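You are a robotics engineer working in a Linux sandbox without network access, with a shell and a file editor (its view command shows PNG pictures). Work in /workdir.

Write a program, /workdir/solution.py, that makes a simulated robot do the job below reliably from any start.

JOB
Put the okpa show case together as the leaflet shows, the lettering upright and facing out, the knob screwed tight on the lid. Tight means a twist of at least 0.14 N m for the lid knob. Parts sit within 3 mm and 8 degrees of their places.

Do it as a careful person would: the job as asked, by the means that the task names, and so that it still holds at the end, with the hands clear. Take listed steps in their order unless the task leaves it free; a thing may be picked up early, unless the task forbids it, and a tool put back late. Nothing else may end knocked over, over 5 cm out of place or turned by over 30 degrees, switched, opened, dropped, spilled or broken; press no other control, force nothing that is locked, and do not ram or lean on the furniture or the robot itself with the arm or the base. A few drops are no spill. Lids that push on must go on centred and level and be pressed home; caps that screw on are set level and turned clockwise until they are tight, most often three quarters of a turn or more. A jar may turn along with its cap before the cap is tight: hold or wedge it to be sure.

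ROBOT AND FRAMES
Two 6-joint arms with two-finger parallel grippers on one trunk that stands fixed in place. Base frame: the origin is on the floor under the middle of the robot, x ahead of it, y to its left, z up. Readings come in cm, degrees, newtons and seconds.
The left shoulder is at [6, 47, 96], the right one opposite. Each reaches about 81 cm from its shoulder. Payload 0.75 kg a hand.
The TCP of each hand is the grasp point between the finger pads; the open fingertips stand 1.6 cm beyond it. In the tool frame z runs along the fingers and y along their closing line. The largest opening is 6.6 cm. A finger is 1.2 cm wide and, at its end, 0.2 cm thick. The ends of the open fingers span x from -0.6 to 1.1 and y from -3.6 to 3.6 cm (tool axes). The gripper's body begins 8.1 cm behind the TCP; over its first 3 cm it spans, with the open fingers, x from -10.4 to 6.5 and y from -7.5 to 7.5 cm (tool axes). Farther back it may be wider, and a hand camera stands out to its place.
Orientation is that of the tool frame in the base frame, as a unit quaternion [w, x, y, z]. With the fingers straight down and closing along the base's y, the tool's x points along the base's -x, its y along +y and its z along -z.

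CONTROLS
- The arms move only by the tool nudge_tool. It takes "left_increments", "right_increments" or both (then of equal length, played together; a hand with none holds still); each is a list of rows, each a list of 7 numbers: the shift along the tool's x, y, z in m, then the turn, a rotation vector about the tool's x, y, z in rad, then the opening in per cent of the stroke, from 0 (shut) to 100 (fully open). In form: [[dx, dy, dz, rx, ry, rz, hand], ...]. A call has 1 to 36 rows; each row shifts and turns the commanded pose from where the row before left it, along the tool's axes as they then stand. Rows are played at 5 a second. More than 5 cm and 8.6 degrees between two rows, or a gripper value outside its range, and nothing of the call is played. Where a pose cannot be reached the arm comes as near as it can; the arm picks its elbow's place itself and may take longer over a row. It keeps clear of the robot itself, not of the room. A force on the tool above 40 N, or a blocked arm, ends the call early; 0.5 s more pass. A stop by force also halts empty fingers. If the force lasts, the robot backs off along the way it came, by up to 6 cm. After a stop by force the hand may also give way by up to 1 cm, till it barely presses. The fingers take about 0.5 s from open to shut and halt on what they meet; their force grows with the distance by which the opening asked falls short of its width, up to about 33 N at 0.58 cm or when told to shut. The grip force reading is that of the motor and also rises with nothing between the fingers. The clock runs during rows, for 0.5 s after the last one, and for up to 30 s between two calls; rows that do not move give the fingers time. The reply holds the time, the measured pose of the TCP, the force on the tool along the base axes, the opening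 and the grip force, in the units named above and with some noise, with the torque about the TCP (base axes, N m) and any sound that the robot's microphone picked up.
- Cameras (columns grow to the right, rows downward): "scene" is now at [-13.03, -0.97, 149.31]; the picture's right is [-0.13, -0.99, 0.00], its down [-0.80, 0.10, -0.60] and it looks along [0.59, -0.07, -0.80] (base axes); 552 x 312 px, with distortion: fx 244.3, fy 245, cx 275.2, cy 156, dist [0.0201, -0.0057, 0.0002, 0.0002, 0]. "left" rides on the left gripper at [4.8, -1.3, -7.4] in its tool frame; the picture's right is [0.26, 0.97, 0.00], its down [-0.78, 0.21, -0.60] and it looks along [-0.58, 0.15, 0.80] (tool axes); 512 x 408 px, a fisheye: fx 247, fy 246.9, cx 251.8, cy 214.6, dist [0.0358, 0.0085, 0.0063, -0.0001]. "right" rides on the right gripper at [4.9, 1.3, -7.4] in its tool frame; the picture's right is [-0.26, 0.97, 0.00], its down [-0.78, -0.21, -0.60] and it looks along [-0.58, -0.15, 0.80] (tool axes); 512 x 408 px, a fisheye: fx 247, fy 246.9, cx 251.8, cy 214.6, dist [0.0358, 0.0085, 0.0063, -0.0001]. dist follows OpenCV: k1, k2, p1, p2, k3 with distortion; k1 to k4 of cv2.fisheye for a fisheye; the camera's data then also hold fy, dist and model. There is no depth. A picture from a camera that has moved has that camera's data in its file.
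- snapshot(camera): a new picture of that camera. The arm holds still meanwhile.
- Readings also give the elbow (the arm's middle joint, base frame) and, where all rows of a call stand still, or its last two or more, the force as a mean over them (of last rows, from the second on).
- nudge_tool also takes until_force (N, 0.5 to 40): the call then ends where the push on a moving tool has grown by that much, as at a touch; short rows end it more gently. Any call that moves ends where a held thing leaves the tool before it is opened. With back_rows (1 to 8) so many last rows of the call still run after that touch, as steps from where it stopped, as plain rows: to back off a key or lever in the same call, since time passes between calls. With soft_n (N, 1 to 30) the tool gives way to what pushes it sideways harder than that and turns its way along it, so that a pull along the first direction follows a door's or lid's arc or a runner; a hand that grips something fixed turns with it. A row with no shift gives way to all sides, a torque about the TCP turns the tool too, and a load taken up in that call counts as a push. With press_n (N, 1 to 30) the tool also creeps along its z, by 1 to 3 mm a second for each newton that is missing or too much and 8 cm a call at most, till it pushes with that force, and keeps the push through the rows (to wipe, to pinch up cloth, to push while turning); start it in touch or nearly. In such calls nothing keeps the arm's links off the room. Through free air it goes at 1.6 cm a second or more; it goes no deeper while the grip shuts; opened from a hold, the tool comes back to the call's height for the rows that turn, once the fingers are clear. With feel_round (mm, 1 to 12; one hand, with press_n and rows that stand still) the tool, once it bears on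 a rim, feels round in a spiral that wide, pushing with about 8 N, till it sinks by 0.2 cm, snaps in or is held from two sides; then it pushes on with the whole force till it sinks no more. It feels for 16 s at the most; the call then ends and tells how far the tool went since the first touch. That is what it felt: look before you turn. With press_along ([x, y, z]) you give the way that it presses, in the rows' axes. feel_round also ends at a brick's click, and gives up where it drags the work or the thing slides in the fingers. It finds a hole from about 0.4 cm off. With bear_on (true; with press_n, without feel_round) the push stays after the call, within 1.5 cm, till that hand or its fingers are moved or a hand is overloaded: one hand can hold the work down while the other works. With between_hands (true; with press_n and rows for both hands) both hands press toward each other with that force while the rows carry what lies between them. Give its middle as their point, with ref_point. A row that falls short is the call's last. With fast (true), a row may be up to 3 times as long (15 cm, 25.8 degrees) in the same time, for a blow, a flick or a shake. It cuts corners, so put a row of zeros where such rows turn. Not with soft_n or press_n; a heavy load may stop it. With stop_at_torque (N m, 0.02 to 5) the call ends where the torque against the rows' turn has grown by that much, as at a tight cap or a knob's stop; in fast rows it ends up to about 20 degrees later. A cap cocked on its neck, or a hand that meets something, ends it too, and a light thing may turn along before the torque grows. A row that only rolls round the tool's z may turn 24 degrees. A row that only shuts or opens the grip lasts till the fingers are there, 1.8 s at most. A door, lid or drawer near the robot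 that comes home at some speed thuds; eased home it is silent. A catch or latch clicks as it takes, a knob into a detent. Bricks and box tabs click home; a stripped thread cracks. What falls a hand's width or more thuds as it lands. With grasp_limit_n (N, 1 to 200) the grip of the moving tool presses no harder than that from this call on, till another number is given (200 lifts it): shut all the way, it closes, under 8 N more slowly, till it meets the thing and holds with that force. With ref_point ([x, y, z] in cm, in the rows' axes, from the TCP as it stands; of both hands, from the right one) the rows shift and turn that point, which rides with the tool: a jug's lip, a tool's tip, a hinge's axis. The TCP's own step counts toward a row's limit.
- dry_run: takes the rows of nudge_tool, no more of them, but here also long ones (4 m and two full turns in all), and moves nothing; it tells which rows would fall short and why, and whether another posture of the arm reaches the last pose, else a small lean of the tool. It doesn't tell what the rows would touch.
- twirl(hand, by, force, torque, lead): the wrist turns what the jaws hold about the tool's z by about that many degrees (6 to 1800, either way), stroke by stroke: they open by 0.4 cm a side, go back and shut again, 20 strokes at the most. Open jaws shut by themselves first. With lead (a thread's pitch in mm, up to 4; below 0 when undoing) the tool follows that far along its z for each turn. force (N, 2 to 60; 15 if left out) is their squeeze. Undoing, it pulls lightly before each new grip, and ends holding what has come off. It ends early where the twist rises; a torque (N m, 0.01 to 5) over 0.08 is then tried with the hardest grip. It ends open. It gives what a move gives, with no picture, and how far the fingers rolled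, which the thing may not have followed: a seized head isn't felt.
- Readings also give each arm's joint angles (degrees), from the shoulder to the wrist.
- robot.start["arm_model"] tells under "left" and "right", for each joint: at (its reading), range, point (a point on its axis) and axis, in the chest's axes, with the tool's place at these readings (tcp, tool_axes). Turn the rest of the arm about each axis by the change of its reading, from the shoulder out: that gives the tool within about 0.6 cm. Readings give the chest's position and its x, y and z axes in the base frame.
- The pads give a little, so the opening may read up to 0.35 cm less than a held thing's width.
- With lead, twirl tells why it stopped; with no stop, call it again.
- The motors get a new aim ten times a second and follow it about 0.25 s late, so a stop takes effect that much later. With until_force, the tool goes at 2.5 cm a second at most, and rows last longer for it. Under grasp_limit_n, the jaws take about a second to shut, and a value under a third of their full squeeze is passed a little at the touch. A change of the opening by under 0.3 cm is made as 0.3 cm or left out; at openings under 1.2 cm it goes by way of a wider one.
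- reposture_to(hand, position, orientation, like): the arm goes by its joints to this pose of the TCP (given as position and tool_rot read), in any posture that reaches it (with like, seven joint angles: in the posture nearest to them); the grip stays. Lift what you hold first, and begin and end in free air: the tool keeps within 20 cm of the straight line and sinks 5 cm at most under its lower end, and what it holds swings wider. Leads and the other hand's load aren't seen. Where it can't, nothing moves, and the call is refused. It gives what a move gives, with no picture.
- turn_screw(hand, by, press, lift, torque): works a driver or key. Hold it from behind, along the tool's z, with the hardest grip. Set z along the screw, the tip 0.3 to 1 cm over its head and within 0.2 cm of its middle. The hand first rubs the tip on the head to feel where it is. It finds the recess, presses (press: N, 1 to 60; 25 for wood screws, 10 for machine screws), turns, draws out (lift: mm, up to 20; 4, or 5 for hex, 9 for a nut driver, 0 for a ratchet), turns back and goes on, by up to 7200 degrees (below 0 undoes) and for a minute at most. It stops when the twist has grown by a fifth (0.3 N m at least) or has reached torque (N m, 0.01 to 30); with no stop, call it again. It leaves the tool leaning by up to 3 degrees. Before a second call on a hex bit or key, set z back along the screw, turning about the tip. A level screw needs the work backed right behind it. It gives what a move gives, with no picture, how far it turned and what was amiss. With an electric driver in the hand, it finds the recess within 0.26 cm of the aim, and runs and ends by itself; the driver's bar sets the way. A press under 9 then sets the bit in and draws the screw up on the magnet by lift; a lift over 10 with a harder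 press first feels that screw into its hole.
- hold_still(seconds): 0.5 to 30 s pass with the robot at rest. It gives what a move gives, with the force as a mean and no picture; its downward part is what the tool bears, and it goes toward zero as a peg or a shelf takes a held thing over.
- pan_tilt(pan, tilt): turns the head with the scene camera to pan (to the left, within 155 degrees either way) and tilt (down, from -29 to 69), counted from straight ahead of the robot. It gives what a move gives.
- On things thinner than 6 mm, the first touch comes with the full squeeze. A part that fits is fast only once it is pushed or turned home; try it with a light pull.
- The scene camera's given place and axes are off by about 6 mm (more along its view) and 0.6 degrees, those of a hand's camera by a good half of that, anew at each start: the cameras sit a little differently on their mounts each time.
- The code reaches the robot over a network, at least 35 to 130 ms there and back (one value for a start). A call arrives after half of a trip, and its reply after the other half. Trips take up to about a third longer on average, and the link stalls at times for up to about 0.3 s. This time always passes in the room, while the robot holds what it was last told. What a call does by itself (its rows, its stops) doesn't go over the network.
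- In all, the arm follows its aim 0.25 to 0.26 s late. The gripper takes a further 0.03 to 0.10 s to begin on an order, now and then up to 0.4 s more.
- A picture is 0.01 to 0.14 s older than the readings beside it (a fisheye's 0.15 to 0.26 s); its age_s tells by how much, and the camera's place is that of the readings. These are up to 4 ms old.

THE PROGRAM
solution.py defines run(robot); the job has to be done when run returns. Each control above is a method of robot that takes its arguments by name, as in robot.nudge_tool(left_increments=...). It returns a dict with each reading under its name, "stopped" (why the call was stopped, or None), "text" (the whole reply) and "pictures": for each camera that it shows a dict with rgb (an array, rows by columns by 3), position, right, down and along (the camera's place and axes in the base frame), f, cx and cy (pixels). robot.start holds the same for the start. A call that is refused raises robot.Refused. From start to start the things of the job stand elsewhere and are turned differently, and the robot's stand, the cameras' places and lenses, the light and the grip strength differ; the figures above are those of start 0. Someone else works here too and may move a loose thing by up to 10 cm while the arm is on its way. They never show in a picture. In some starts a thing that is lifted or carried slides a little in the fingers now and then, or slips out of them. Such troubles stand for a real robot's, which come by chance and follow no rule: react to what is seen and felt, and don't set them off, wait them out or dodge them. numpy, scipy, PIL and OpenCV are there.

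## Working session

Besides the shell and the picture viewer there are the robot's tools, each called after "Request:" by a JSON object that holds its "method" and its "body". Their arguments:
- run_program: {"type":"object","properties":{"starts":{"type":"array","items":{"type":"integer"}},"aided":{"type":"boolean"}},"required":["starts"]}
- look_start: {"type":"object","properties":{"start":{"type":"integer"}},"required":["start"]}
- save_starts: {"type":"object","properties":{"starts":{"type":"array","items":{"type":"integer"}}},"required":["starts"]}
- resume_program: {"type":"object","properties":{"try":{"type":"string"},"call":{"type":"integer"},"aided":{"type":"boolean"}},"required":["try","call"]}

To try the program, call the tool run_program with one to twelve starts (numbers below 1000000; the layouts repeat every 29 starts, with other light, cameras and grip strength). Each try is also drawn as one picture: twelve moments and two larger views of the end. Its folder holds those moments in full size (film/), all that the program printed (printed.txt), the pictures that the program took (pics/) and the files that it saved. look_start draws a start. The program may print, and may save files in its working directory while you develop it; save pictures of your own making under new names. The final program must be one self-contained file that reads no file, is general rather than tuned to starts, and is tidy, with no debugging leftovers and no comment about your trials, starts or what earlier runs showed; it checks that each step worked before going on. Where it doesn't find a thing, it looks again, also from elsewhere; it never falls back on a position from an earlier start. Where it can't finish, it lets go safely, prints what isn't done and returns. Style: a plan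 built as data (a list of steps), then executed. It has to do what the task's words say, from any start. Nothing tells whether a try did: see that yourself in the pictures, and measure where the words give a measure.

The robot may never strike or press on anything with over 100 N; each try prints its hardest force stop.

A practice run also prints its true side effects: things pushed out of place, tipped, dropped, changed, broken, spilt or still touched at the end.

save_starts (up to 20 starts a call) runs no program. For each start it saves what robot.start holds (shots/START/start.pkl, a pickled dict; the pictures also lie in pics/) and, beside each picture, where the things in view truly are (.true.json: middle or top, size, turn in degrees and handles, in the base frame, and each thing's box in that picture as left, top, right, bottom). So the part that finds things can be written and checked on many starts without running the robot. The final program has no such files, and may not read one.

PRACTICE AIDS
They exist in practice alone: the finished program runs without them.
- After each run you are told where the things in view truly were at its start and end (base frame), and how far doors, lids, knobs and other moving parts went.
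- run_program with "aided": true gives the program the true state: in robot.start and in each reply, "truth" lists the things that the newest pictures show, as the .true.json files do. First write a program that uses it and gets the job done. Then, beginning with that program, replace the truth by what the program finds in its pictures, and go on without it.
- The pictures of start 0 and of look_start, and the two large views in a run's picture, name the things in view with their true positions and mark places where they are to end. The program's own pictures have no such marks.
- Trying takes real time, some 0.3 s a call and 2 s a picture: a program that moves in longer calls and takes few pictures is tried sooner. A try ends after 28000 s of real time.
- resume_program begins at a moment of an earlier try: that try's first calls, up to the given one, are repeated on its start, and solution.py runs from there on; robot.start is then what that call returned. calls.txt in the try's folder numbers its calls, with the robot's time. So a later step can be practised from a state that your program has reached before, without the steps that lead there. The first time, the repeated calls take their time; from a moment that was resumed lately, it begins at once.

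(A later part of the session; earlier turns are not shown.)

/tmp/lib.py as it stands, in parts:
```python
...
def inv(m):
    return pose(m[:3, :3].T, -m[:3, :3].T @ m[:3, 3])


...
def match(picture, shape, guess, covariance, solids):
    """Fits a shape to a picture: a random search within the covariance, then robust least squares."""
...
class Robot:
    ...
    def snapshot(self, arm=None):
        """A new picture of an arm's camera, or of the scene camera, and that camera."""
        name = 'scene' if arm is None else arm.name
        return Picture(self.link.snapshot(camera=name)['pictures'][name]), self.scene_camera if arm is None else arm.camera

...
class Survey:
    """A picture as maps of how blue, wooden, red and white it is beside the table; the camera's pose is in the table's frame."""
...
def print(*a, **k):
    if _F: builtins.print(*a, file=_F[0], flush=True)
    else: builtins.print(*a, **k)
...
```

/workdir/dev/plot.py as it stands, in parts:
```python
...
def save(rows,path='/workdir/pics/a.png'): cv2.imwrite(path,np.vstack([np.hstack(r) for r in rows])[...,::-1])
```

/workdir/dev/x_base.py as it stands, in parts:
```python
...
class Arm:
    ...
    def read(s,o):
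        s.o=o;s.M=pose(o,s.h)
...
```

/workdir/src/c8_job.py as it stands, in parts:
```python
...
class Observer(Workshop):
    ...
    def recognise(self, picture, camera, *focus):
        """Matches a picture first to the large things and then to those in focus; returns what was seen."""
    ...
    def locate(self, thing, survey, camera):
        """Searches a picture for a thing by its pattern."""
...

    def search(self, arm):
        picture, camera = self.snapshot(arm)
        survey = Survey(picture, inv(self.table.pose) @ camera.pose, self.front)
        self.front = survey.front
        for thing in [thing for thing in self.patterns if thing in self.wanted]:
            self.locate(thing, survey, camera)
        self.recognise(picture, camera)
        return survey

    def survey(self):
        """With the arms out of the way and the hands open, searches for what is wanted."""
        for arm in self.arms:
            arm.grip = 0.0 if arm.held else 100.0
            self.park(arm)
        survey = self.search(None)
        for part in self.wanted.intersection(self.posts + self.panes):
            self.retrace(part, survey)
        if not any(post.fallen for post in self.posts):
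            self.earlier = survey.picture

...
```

```bash
cd /workdir && python3 - <<'EOF'
s=open('src/c8_job.py').read()
old=s[s.index("    def search(self, arm):"):s.index("    def survey(self):")]
new='''    def search(self, arm):
        """Searches a new picture for what is wanted; a board counts as found only if its edges bear it out."""
        picture, camera = self.snapshot(arm)
        survey = Survey(picture, inv(self.table.pose) @ camera.pose, self.front)
        self.front, sought = survey.front, [thing for thing in self.patterns if thing in self.wanted]
        for thing in sought:
            self.locate(thing, survey, camera)
        seen = self.recognise(picture, camera)
        for board in [board for board in self.boards if board in sought and board not in seen]:
            board.lost = True
            self.wanted.update([board], set(sought).intersection(self.parts))
        return survey

'''
s=s.replace(old,new);open('src/c8_job.py','w').write(s)
EOF
cat runs/036_start101/printed.txt | cut -c1-200; wc -l runs/036_start101/calls.txt; ls runs/036_start101; ls runs/036_start101/pics | grep png | tail -90 | tr '\n' ' '
```

```text
set the knob on the stud: the knob does not sit right
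set the knob on the stud: the lid is not where it was
set the knob on the stud: the knob has shifted in the fingers
set the knob on the stud: the lid is not where it was
set the knob on the stud: the lid is not where it was
set the knob on the stud: the lid is not where it was
set the knob on the stud: the knob does not go in
set the knob on the stud: the lid is not where it was
set the knob on the stud: the lid is not where it was
Not done: set the knob on the stud; screw the knob tight
700 runs/036_start101/calls.txt
calls.txt
film
film.png
pics
printed.txt
solution.py
542_right.png 544_left.png 548_scene.png 550_left.png 552_left.png 557_left.png 560_left.png 561_right.png 564_left.png 565_right.png 569_scene.png 572_left.png 573_right.png 575_left.png 576_right.png 578_left.png 580_left.png 582_left.png 584_right.png 587_left.png 588_right.png 590_left.png 592_left.png 594_left.png 596_left.png 598_left.png 600_right.png 603_left.png 604_right.png 610_scene.png 613_left.png 614_right.png 616_left.png 617_right.png 621_scene.png 624_left.png 625_right.png 627_left.png 628_right.png 632_scene.png 635_left.png 636_right.png 638_left.png 639_right.png 643_scene.png 646_left.png 647_right.png 649_left.png 650_right.png 652_left.png 653_right.png 655_left.png 657_left.png 661_left.png 662_right.png 664_left.png 666_left.png 670_left.png 671_right.png 673_left.png 675_left.png 679_left.png 680_right.png 682_left.png 684_left.png 689_left.png 690_right.png 692_left.png 694_left.png 696_left.png 698_left.png 700_left.png 704_left.png 705_right.png 707_left.png 709_left.png 713_left.png 714_right.png 716_left.png 718_left.png 725_scene.png 728_left.png 729_right.png 731_left.png 732_right.png 736_scene.png 739_left.png 740_right.png 742_left.png 743_right.png 
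```

```bash
cd /workdir && ls runs/036_start101/pics | grep png | tail -125 | head -37 | tr '\n' ' '; echo; sed -n '500,560p' runs/036_start101/calls.txt | cut -c1-110 | awk '{printf "%s | ", $0} NR%2==0 {print ""}' | head -40
cat > dev/ms.py <<'EOF'
import sys,numpy as np,cv2
from PIL import Image
run,cols,sc=sys.argv[1],int(sys.argv[2]),float(sys.argv[3]);ims=[]
import glob
for n in sys.argv[4:]:
    f=glob.glob(f'{run}/pics/{int(n):03d}_*.png')[0];im=np.array(Image.open(f).convert('RGB'))
    im=cv2.resize(im,(int(512*sc),int(408*sc)),interpolation=cv2.INTER_AREA if sc<1 else cv2.INTER_CUBIC);cv2.putText(im,f.split('/')[-1][:-4],(4,16),0,.5,(255,255,0),1);ims.append(im)
while len(ims)%cols: ims.append(ims[0]*0)
Image.fromarray(np.vstack([np.hstack(ims[i:i+cols]) for i in range(0,len(ims),cols)])).save('/workdir/pics/a.png')
EOF
```

```text
463_left.png 465_right.png 466_left.png 468_right.png 470_right.png 473_left.png 478_left.png 479_right.png 482_scene.png 484_left.png 486_left.png 488_left.png 490_left.png 494_left.png 497_left.png 498_right.png 500_left.png 501_right.png 504_left.png 506_left.png 508_right.png 511_left.png 512_right.png 514_left.png 516_left.png 518_right.png 521_left.png 522_right.png 524_left.png 526_left.png 528_left.png 530_left.png 532_right.png 537_right.png 538_left.png 542_right.png 544_left.png 
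500 873.2 s nudge_tool | 501 873.2 s snapshot | 
502 879.2 s nudge_tool | 503 879.3 s snapshot | 
504 881.8 s nudge_tool | 505 881.9 s snapshot | 
506 883.8 s nudge_tool | 507 884.8 s nudge_tool | 
508 886.0 s nudge_tool | 509 888.6 s nudge_tool | 
510 888.7 s snapshot | 511 890.6 s nudge_tool | 
512 894.9 s nudge_tool | 513 894.9 s snapshot | 
514 895.4 s snapshot | 515 903.8 s nudge_tool | 
516 905.8 s nudge_tool | 517 905.9 s snapshot | 
518 906.4 s snapshot | 519 908.6 s hold_still | 
520 912.6 s nudge_tool | 521 917.2 s nudge_tool | 
522 917.3 s snapshot | 523 923.7 s nudge_tool | 
524 927.8 s nudge_tool | 525 927.9 s snapshot | 
526 928.5 s snapshot | 527 931.4 s nudge_tool | 
528 931.5 s snapshot | 529 932.0 s snapshot | 
530 933.8 s nudge_tool | 531 933.9 s snapshot | 
532 935.6 s nudge_tool | 533 935.7 s snapshot | 
534 937.4 s nudge_tool | 535 937.4 s snapshot | 
536 940.1 s nudge_tool | 537 940.2 s snapshot | 
538 942.1 s nudge_tool | 539 944.3 s nudge_tool | 
540 944.4 s snapshot | 541 945.0 s snapshot | 
542 948.1 s nudge_tool | 543 948.2 s snapshot | 
544 950.1 s nudge_tool | 545 950.2 s snapshot | 
546 951.9 s nudge_tool | 547 952.0 s snapshot | 
548 953.6 s nudge_tool | 549 953.7 s snapshot | 
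550 955.4 s nudge_tool | 551 955.5 s snapshot | 
552 957.6 s nudge_tool | 553 957.7 s snapshot | 
554 959.8 s nudge_tool | 555 961.0 s nudge_tool | 
556 961.0 s snapshot | 557 961.6 s snapshot | 
558 963.9 s hold_still | 559 965.5 s hold_still | 
560 969.3 s nudge_tool | 
```

```bash
cd /workdir && python3 dev/ms.py runs/036_start101 4 0.8 497 498 504 506 508 511 512 514 516 518 521 522 524 528 530 532 537 538 542 544
```

```text
(no output)
```

View /workdir/pics/a.png

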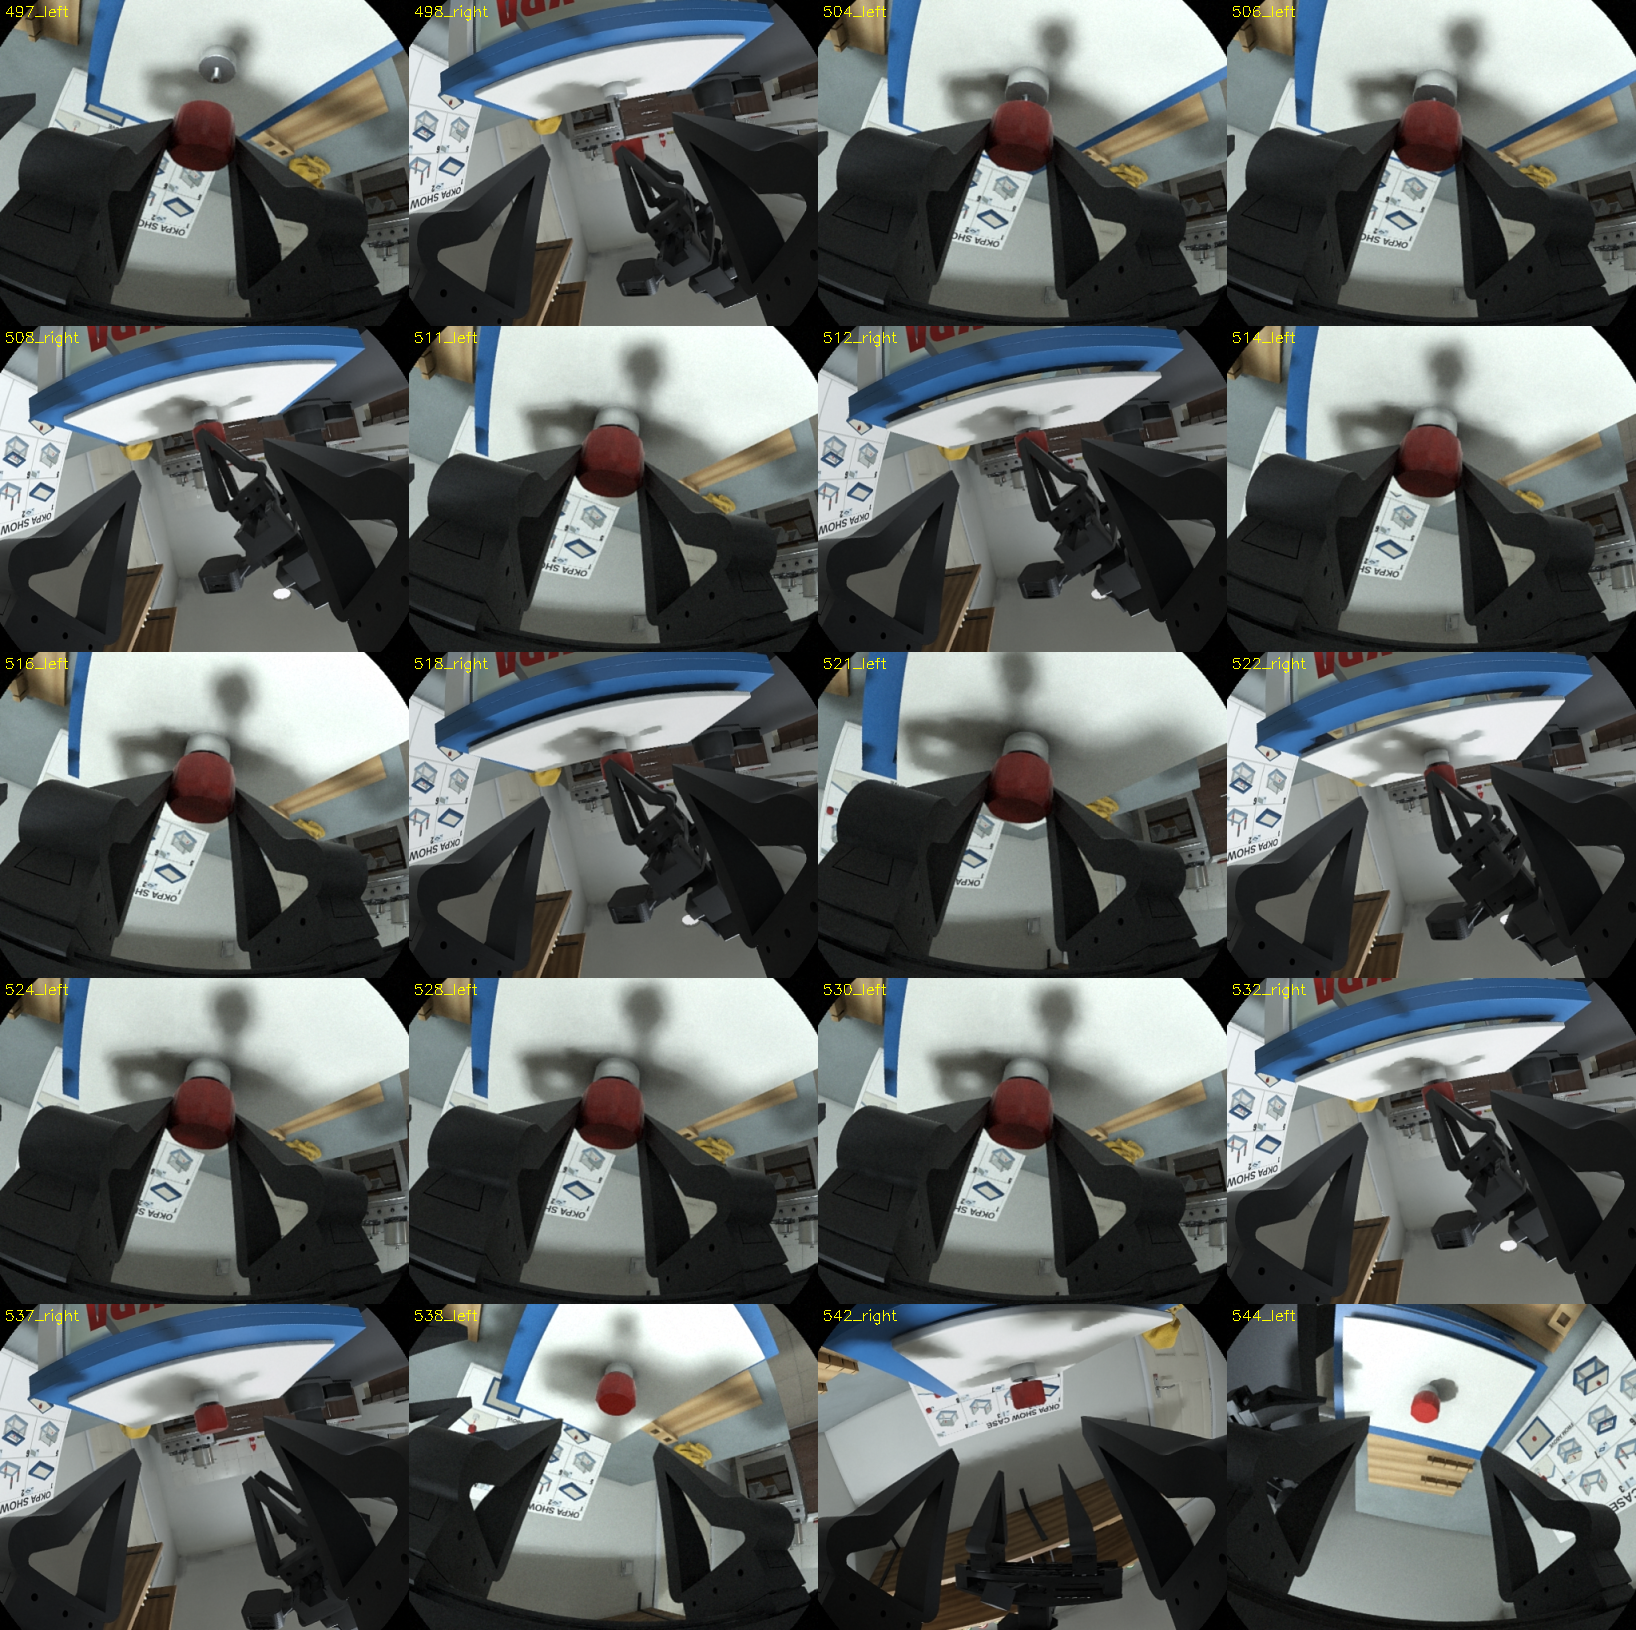

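```bash
cd /workdir && python3 - <<'EOF'
import glob,re,numpy as np
rows=[]
for f in sorted(glob.glob('runs/0[23]*/dev.txt')):
    L=open(f).read().split('\n');cur=None;n=0
    for l in L:
        m=re.match(r'.*?(knob|lid|top frame|post|short pane|plain pane|lettered pane) +cost',l)
        if m: cur=m.group(1)
        if cur in('knob','lid','top frame') and ('  felt' in l or '  dip' in l):
            m=re.search(r'\] +(-?[\d.]+)(?: (-?[\d.]+))? \[',l)
            if m: rows.append((cur,'felt' if 'felt' in l else 'dip',float(m.group(2) or m.group(1)),f[5:-8]))
for c in('knob','lid','top frame'):
    for k in('felt','dip'):
        R=sorted([(r[2],r[3]) for r in rows if r[0]==c and r[1]==k],reverse=True);print(c,k,len(R),np.percentile([r[0] for r in R],[5,50,95]).round(2),R[:6])
EOF
sed -n 1,140p src/c6_planning.py
```

```text
knob felt 79 [-0.7  -0.63  0.06] [(0.23, '025_start39'), (0.07, '027_start53'), (0.06, '027_start54'), (0.06, '027_start54'), (0.06, '027_start53'), (0.05, '028_start72')]
knob dip 70 [-0.73 -0.64 -0.54] [(-0.45, '034_start100'), (-0.5, '027_start53'), (-0.51, '028_start70'), (-0.54, '025_start38'), (-0.55, '025_start39'), (-0.56, '032_start78')]
lid felt 85 [-0.78 -0.62 -0.18] [(0.02, '034_start99'), (0.0, '034_start99'), (0.0, '028_start64'), (-0.05, '028_start64'), (-0.15, '032_start77'), (-0.31, '026_start41')]
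lid dip 80 [-0.77 -0.68 -0.27] [(0.03, '026_start41'), (-0.1, '027_start53'), (-0.17, '027_start53'), (-0.18, '032_start78'), (-0.27, '034_start91'), (-0.28, '025_start39')]
top frame felt 78 [-0.75 -0.64  0.55] [(0.65, '028_start70'), (0.56, '034_start99'), (0.56, '034_start93'), (0.56, '028_start70'), (0.55, '034_start99'), (0.54, '034_start99')]
top frame dip 69 [-0.81 -0.77 -0.65] [(-0.56, '028_start70'), (-0.57, '027_start56'), (-0.58, '034_start94'), (-0.64, '026_start45'), (-0.66, '026_start50'), (-0.67, '032_start77')]
# ---------------------------------------------------------------------------------------- planning

PLATFORM = block(25, 70, 0, 84, x=-5.5)
TABLE = block(60, 150, -5, 0, x=75)
UPPER_ARM_BOX, FOREARM_BOX = block(5.5, 4.5, -12, 33, x=2.5), block(18, 3.5, -3.5, 3.5, x=15)
BODY_POINTS = np.vstack([box_points(*box, 2.6) for box in GRIPPER_BOXES])
DETOUR_COST = np.array([8.0, 0.0, 1.5])
FOREARM_POINTS = np.linspace((0, 0, 0), (FOREARM, 0, 0), 8)


def hand_points(opening):
    """Points on the gripper, in the tool frame, and the room that each of them needs."""
    sections = np.array([finger_corners(opening, side) for side in (1, -1)]).reshape(2, 3, 4, 3)
    rings = np.concatenate([np.linspace(sections[:, 0], sections[:, 1], 7), sections[None, :, 2]])
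    fingers = np.concatenate([rings, (rings[:, :, :2] + rings[:, :, 2:]) / 2], 2).reshape(-1, 3)
    return np.vstack([fingers, BODY_POINTS]), np.r_[np.interp(fingers[:, 2], (-4.5, 1.5), (0.5, 0.1)), np.full(len(BODY_POINTS), 0.9)]


def gripper_boxes(tool, opening):
    return [(tool, box) for box in GRIPPER_BOXES + [block(2.7, opening / 2 + 3, -8.1, -3), block(1.5, opening / 2 + 1.5, -3, 1.6)]]


def arm_boxes(arm, joints=None):
    frames = arm.frames(arm.joints if joints is None else joints)
    return [(frames[1], UPPER_ARM_BOX), (frames[2], FOREARM_BOX)] + gripper_boxes(frames[-1], arm.opening)


def boxes_of(thing, at=None):
    return [(thing.pose if at is None else at, box) for box in thing.shape.boxes]


class Space:
    """Boxes, each with its pose, to keep clear of."""

    def __init__(self, boxes):
        self.backs = np.array([inv(at @ shift(*(low + high) / 2)) for at, (low, high) in boxes]).reshape(-1, 4, 4)
        self.halves = np.array([(high - low) / 2 for _, (low, high) in boxes]).reshape(-1, 3)

    def distance(self, points, limit=5.0):
        """For each row of points, the distance of each point from the nearest box."""
        out = np.full(points.shape[:-1], limit)
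        middle = points.mean(1)
        radius = np.linalg.norm(points - middle[:, None], axis=2).max(1)
        near = np.linalg.norm(np.maximum(np.abs(apply(self.backs, middle)) - self.halves[:, None], 0), axis=2) < radius + limit
        for back, half, rows in itertools.compress(zip(self.backs, self.halves, near), near.any(1)):
            x, y, z = np.moveaxis(np.abs(apply(back, points[rows])) - half, -1, 0)
            outside = np.sqrt(np.maximum(x, 0) ** 2 + np.maximum(y, 0) ** 2 + np.maximum(z, 0) ** 2)
            out[rows] = np.minimum(out[rows], outside + np.minimum(np.maximum(np.maximum(x, y), z), 0))
        return out

    def drop(self, points):
        """How far these points can be lowered before they meet something."""
        depths = np.arange(0, 40, 0.25)
        return depths[np.argmax(self.distance(points - depths[:, None, None] * Z).min(1) < 0.15)]

    def hand_room(self, tools, opening):
        points, need = hand_points(opening)
        return (self.distance(apply(np.reshape(tools, (-1, 4, 4)), points)) - need).min(1)

    def room(self, arm, postures, opening, load=None):
        """Spare room round the arm, and round the points of its load, in each posture."""
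        frames = arm.frames(np.array(postures))
        room = np.minimum(self.hand_room(frames[-1], opening), self.distance(apply(frames[2], FOREARM_POINTS), 14.0).min(1) - 5.5)
        return room if load is None else np.minimum(room, self.distance(apply(frames[-1], load)).min(1))


def strain(arm, postures):
    """A cost for each posture that is zero in comfort and infinite out of range."""
    q = np.atleast_2d(postures)
    elbow = np.minimum(q[:, 2], q[:, 2] + arm.offsets[2])
    margin = np.min([(elbow - 25) / 26, (150 - q[:, 2]) / 15, (q[:, 1] + 80) / 15, (66 - q[:, 1]) / 10, (q[:, 4] - 12) / 15,
                     (120 - q[:, 4]) / 15, (120 - np.abs(q[:, 3])) / 30, (168 - np.abs(q[:, 5])) / 15, (100 - np.abs(q[:, 0])) / 15], 0)
    return np.where(margin > 0, 1.5 * (1 - np.minimum(margin, 1)) ** 2 + (np.maximum(42 - elbow, 0) / 7) ** 2, np.inf)


def raised(arm, tool, most):
    """The tool pose lifted by as much of this height as the arm reaches."""
    lifted = (shift(z=height) @ tool for height in np.linspace(most, 0, 8))
    return next((at for at in lifted if stretch(at, arm.side) < REACH + 1.3 and strain(arm, arm.posture(at))[0] < 5), tool)


def vias(arm, tool):
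    """Postures near a tool pose: higher, nearer to the shoulder or the robot, and aside in the plane of the pads."""
    ways = [unit(way * [1, 1, 0]) for way in (shoulder(arm.side) - tool[:3, 3], -X, np.cross(tool[:3, 1], Z), np.cross(Z, tool[:3, 1]))]
    moves = [up * Z for up in (5, 10, 17)] + [up * Z + far * way for up in (0, 4, 10, 17) for far in (6, 13, 20) for way in ways]
    return [arm.posture(shift(*move) @ tool) for move in moves if stretch(shift(*move) @ tool, arm.side) < REACH + 0.7]


def route(arm, goal, space, opening, load, margin):
    """Waypoints (postures) from where the arm is to a true tool pose, clear of everything by up to this margin, or None."""
    ends = [inverse(arm.read, arm.side), arm.posture(goal)]
    end_places = forward(np.array(ends), arm.side)[:, :3, 3]
    end_rooms = space.room(arm, ends, opening, load)

    def clear(postures):
        away = np.linalg.norm(forward(postures, arm.side)[:, None, :3, 3] - end_places, axis=2)
        need = np.minimum(margin, (np.minimum(0.8 * end_rooms, end_rooms - 0.15) + 0.06 * margin * away).min(1))
        return space.room(arm, postures, opening, load) >= need

    def passable(a, b):
        postures = np.linspace(a, b, int(np.abs(b - a).max() / 2.0) + 3)
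        return clear(postures[1::5]).all() and clear(postures).all()

    if passable(*ends):
        return ends
    random = np.random.default_rng(1)
    loose = [ends[0] + (ends[1] - ends[0]) * random.uniform(0, 1, 6) + random.normal([0, -12, 5, 0, 0, 0], [14, 14, 16, 15, 18, 15])
             for _ in range(60)]
    nodes = np.array(vias(arm, arm.pose) + vias(arm, goal) + loose)
    nodes = np.vstack([ends, nodes[np.isfinite(strain(arm, nodes)) & clear(nodes)]])
    length = np.linalg.norm((nodes[:, None] - nodes) * [1, 1, 0.7, 0.3, 0.4, 0.2], axis=2) + 6
    if load is not None:
        length += np.maximum(forward(nodes, arm.side)[:, :3, 3] - end_places.max(0), 0) @ DETOUR_COST
    length[0, 1], checked = np.inf, set()
    for _ in range(1500):
        previous = dijkstra(length, indices=0, return_predecessors=True)[1]
        if previous[1] < 0:
            break
        path = [1]
        while path[0] != 0:
            path.insert(0, previous[path[0]])
        legs = list(zip(path, path[1:]))
        for leg in legs[-1:] + legs[:-1]:
            if leg not in checked and not passable(*nodes[list(leg)]):
                length[leg] = np.inf
                break
            checked.add(leg)
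        else:
            return list(nodes[path])
    return None


@dataclass
class Kind:
    """How parts of one kind are held: grasps (tool pose in the part's frame, cost), and sizes."""
    shape: Shape
    grasps: list
    width: float
    opening: float
    stand_depth: float
```

```bash
cd /workdir && sed -n 140,262p src/c6_planning.py; cat dev/tail.py | head -80; cat dev/exp.sh; cat dev/k8.py; cat build.sh
```

```text
    stand_depth: float
    seat_depth: float
    give: float
    feet: list
    sights: list
    face: tuple = (0, 0, 0)
    drops: tuple = (0.0,)
    leans: tuple = (0.0,)
    pivots: tuple = (0, 9, -9, 18, -18)
    shares: dict = field(default_factory=dict)

    def gape(self, lean):
        """The fingers open wider round a part that they will pull into a lean."""
        return self.opening + 0.45 * lean


def make_kind(shape, grasps, width, opening, *more, **named):
    space = Space([(np.eye(4), box) for box in shape.boxes])
    rooms = space.hand_room([grasp for grasp, _ in grasps], width + 1.3)
    return Kind(shape, [grasp for grasp, room in zip(grasps, rooms) if room > 0], width, opening, *more, **named)


def slants(azimuths, tilts, best=0):
    """Tool orientations and their costs; the camera sees the work best from the low side."""
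    return [(pointing(azimuth, tilt, roll), ((tilt + (best if roll else -best)) / 40) ** 2 + 0.3 * bool(roll))
            for azimuth in azimuths for tilt in tilts for roll in (0, 180) if tilt or not roll]


def stacked(outline, *heights):
    return [(x, y, z) for x, y in outline for z in heights]


def post_kind():
    """The shallow, slanted grasps, from either end, are for a post that lies on its side."""
    ways = slants((0, 90, 180, 270), range(0, 71, 10))
    ways += [(slant @ shift(z=-1), cost + 1) for slant, cost in slants((0, 90, 180, 270), range(50, 91, 10))]
    grasps = [(shift(z=height) @ slant, cost + extra) for height, extra in ((12.3, 0.1), (10.5, 0), (7.5, 0.2)) for slant, cost in ways]
    grasps += [(POST_FLIP @ grasp, cost + 1) for grasp, cost in grasps if grasp[2, 2] > -0.8 and grasp[2, 3] > 9]
    return make_kind(post_shape(), grasps, 2 * POST_HALF, 3.8, RACK_TOP - BOARD_TOP, SOCKET_DEPTH, 0.5, oblong(0.8, 0.8),
                     stacked(oblong(1.3, 1.3), SOCKET_DEPTH + 0.1, 4.5, 10))


def pane_kind(half_length):
    grasps = [(shift(x, 0, PANE_HEIGHT - depth) @ slant, cost + extra + (x / 5) ** 2) for depth, extra in ((3.0, 0), (2.2, 0.3), (1.3, 0.8))
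              for x in (0, 1.5, -1.5, 3, -3, 4.5, -4.5) for slant, cost in slants((0, 180), range(0, 61, 10))]
    return make_kind(pane_shape(half_length), grasps, 2 * PANE_HALF, 1.9, COMB_TOP - BOARD_TOP, POST_LENGTH - SOCKET_DEPTH, 0.5,
                     oblong(half_length, 0), stacked(oblong(half_length, 0)[:2], 15, 18, 22) + [(0, 0, 12.6), (0, 0, 6)],
                     Y, (0.0, 1.0, 2.0, 3.0), (0.0, 3.0))


def down_to(height, slant, aside=0.0):
    """A grasp on an upright axis with the fingertips just across it and their lowest point at this height."""
    sine = np.linalg.norm(slant[:2, 2])
    tool = slant @ shift(-max(aside, 0.6 * sine), 0, sine - 1.56)
    return shift(z=height - apply(tool, finger_corners(0, 1)[:4])[:, 2].min()) @ tool


def frame_kind():
    bars = [(shift(x, side * SOCKET_AT[1]), (0, 180), (x / 6) ** 2) for side in (1, -1) for x in (0, 3, -3, 6, -6)]
    bars += [(shift(side * SOCKET_AT[0], y), (90, 270), 0.8 + (y / 5) ** 2) for side in (1, -1) for y in (0, 3, -3)]
    grasps = [(at @ down_to(0.3, slant, 0.3), 2 * cost + extra) for at, azimuths, extra in bars
              for slant, cost in slants(azimuths, range(0, 41, 10))]
    return make_kind(frame_shape(), grasps, CASE_HALF[0] - FRAME_INNER[0], 5.2, 0.5, FRAME_SOCKET, 2.0, oblong(*SOCKET_AT),
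                     stacked(oblong(CASE_HALF[0] + 0.3, CASE_HALF[1] + 0.3), 0, 3))


def lid_kind():
    grasps = [(down_to(LID_PLATE[1] + 0.25, slant, 0.25), cost) for slant, cost in slants(range(0, 360, 15), range(0, 51, 10))]
    return make_kind(lid_shape(), grasps, 2 * BOSS_RADIUS, 4.8, 0.5, LID_PLATE[0], 3.0, oblong(*LID_PLUG),
                     stacked(oblong(*SOCKET_AT), 0.9, 3), Z)


def knob_kind():
    """Seen from straight above, the knob does not show how it leans in the fingers."""
    grasps = [(down_to(0.45, slant), 2 * cost) for slant, cost in slants(range(0, 360, 18), range(0, 51, 10), 30)]
    return make_kind(knob_shape(), grasps, 2 * KNOB_RADIUS, 5.4, 0.5, STUD_TOP - THREAD_START, 10.0, [(0, 0)],
                     stacked(oblong(1.5, 1.5), -1.6, 0.6, 2.5), pivots=(0,))


@dataclass
class Hold:
    """A way for one arm to have a part in hand where it rests: let go this far above, and leave by this move."""
    arm: Arm
    grasp: np.ndarray
    cost: float
    exit: np.ndarray
    drop: float = 0.0
    lean: float = 0.0

    def tool(self, rest):
        return rest @ turn('x', self.lean) @ self.grasp


PARTING = shift(z=-7.5)
EXITS = [PARTING] + [shift(side * x, 0, z) for x, z in ((3.5, -4), (0, -4.5), (4.5, -6), (4, -1), (6, -3.5)) for side in ((1, -1) if x else (1,))]


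def hold(arm, kind, grasp, rest, rise, space, drops, lean):
    """The hold with this grasp on a part that rests at this pose and has to rise so far, or None."""
    rest = rest @ turn('x', lean)
    if stretch(shift(z=rise) @ rest @ grasp, arm.side) > REACH + 1.3:
        return None
    itself, opening = Space([(rest, box) for box in kind.shape.boxes]), kind.gape(lean)
    for drop in drops:
        tool = shift(z=drop) @ rest @ grasp
        postures = [arm.posture(shift(z=height) @ rest @ grasp) for height in np.linspace(drop, rise, 4)]
        cost = strain(arm, postures).max()
        if not np.isfinite(cost) or np.ptp(postures, axis=0).max() > 60:
            return None
        room, best, least = space.room(arm, postures, opening).min(), None, np.inf
        for way in EXITS if room > 0 else ():
            out = [arm.posture(tool @ shift(*share * way[:3, 3])) for share in (1, 0.35)]
            effort = max(cost, strain(arm, out).max())
            if (effort < least - 0.3 and np.abs(out[0] - postures[0]).max() < 45 and space.room(arm, out, opening).min() > 0
                    and itself.hand_room([tool @ way], kind.width)[0] > 1.2):
                best, least = way, effort
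                if least < cost + 0.5:
                    break
        if best is not None:
            return Hold(arm, grasp, least + 0.35 * drop + 0.6 * max(0.0, 1 - room) + lean / 3, best, drop, lean)
    return None




# ---- development harness
import pickle, time, os, traceback
np.set_printoptions(precision=2, suppress=True, linewidth=190)
class Logged:
    def __init__(s, r):
        s.r = r; s.start = r.start; s.Refused = r.Refused; s.log = [('start', {}, r.start)]; s.truth = {}; s.note(r.start)
    def note(s, o):
        s.last = o
        for t in o.get('truth') or []: pass
    def __getattr__(s, n):
        def f(**k):
            o = getattr(s.r, n)(**k); s.log.append((n, k, o)); s.note(o)
            odd = [l for l in o['text'].split('\n') if not l.startswith(('t:', 'left_', 'right_', 'chest', 'head')) and 'allow a turn' not in l]
            if odd and n != 'snapshot' and VERBOSE: print('  !!', len(s.log) - 1, n, o['stopped'], odd)
            return o
        return f
VERBOSE = True
SEEN = []
def _seen(self, picture, camera, thing, result):
    n = len(LINK.log) - 1
    if result is None:
        SEEN.append((n, camera.name, thing.name, None, None, False)); return
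    SEEN.append((n, camera.name, thing.name, picture.project(apply(inv(result.camera), result.probe.point)), result.found, result.good))
    if VERBOSE > 1 or not result.good: print('   see', n, camera.name[0], thing.name, '%.2f %d' % (result.share, result.found.sum()), result.good)
def _jumped(self, camera, thing, jump, best):
    print('   wide', len(LINK.log) - 1, camera.name[0], thing.name, 'same' if jump is thing.local else 'JUMP', '%.2f' % best.share, D6(thing.pose, camera.pose @ inv(best.camera)))
World.seen, World.jumped = _seen, _jumped
def P6(m):
    return np.r_[m[:3, 3], Rotation.from_matrix(m[:3, :3]).as_euler('ZYX', degrees=True)[::-1]]
def D6(a, b):
    c = log(inv(a) @ b); return np.r_[c[:3], np.degrees(c[3:])]
def S6(c):
    return np.sqrt(np.diag(c)) * [1, 1, 1, 57.3, 57.3, 57.3]
import builtins
_F = []
def print(*a, **k):
    if _F: builtins.print(*a, file=_F[0], flush=True)
    else: builtins.print(*a, **k)
_run = run
def run(robot):
    global LINK
    _F.append(open('dev.txt', 'w'))
    LINK = Logged(robot)
    try: globals().get('main', _run)(LINK)
    except Exception as e: print(traceback.format_exc()); builtins.print(len(LINK.log) - 1, repr(e)[:150])
    finally: pickle.dump(dict(log=LINK.log, seen=SEEN), open('log.pkl', 'wb'))
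def done(job, step):
    print('DONE', len(LINK.log) - 1, step.task, 'cpu %.0f' % time.process_time())
    for p in job.parts:
        if p.seat is not None and not hasattr(p, 'told'): p.told = 1; print('  truth', tr(LINK, p), P6(p.pose))
    checkpoint(job)
def troubled(job, step, trouble):
    print('TROUBLE', len(LINK.log) - 1, [f.name for f in traceback.extract_tb(trouble.__traceback__)][1:])
    builtins.print(len(LINK.log) - 1, step.task[:22], '-', str(trouble)[:70])
    checkpoint(job)

import sys, io, types
class _U(pickle.Unpickler):
    def find_class(s, m, n): return globals()[n] if m == 'sol' else super().find_class(m, n)
def checkpoint(j):
    mod = sys.modules.setdefault('sol', types.ModuleType('sol'))
    for n, c in list(globals().items()):
        if isinstance(c, type) and c.__module__ in (__name__, 'sol'): c.__module__ = 'sol'; setattr(mod, n, c)
    link, j.link = j.link, None
    n = len(link.log) - 1 + getattr(j, 'base_call', 0)
    pickle.dump(j, open(f'state{n}.pkl', 'wb')); j.link = link
    pass
def restore(link, blob, n):
    import base64, zlib
    j = _U(io.BytesIO(zlib.decompress(base64.b85decode(blob)))).load(); j.link = link; j.base_call = n
    return j
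#!/bin/bash
# exp.sh RUNDIR CALL EXP: development build that starts from a saved state
cd /workdir
python3 - "$1" "$2" <<'P' > /tmp/blob.py
import sys,zlib,base64
print('BLOB=%r;CALL=%s'%(base64.b85encode(zlib.compress(open(f'runs/{sys.argv[1]}/state{sys.argv[2]}.pkl','rb').read())),sys.argv[2]))
P
./build.sh /tmp/blob.py $3
def main(link):
    job = restore(link, BLOB, CALL)
    for step in plan(job)[8:10]: execute(job, step)
    job.withdraw()
#!/bin/bash
# build.sh EXPERIMENT : development build
cd /workdir
cat src/c*.py dev/common.py "$@" dev/tail.py > solution.py
python3 -m py_compile solution.py
```

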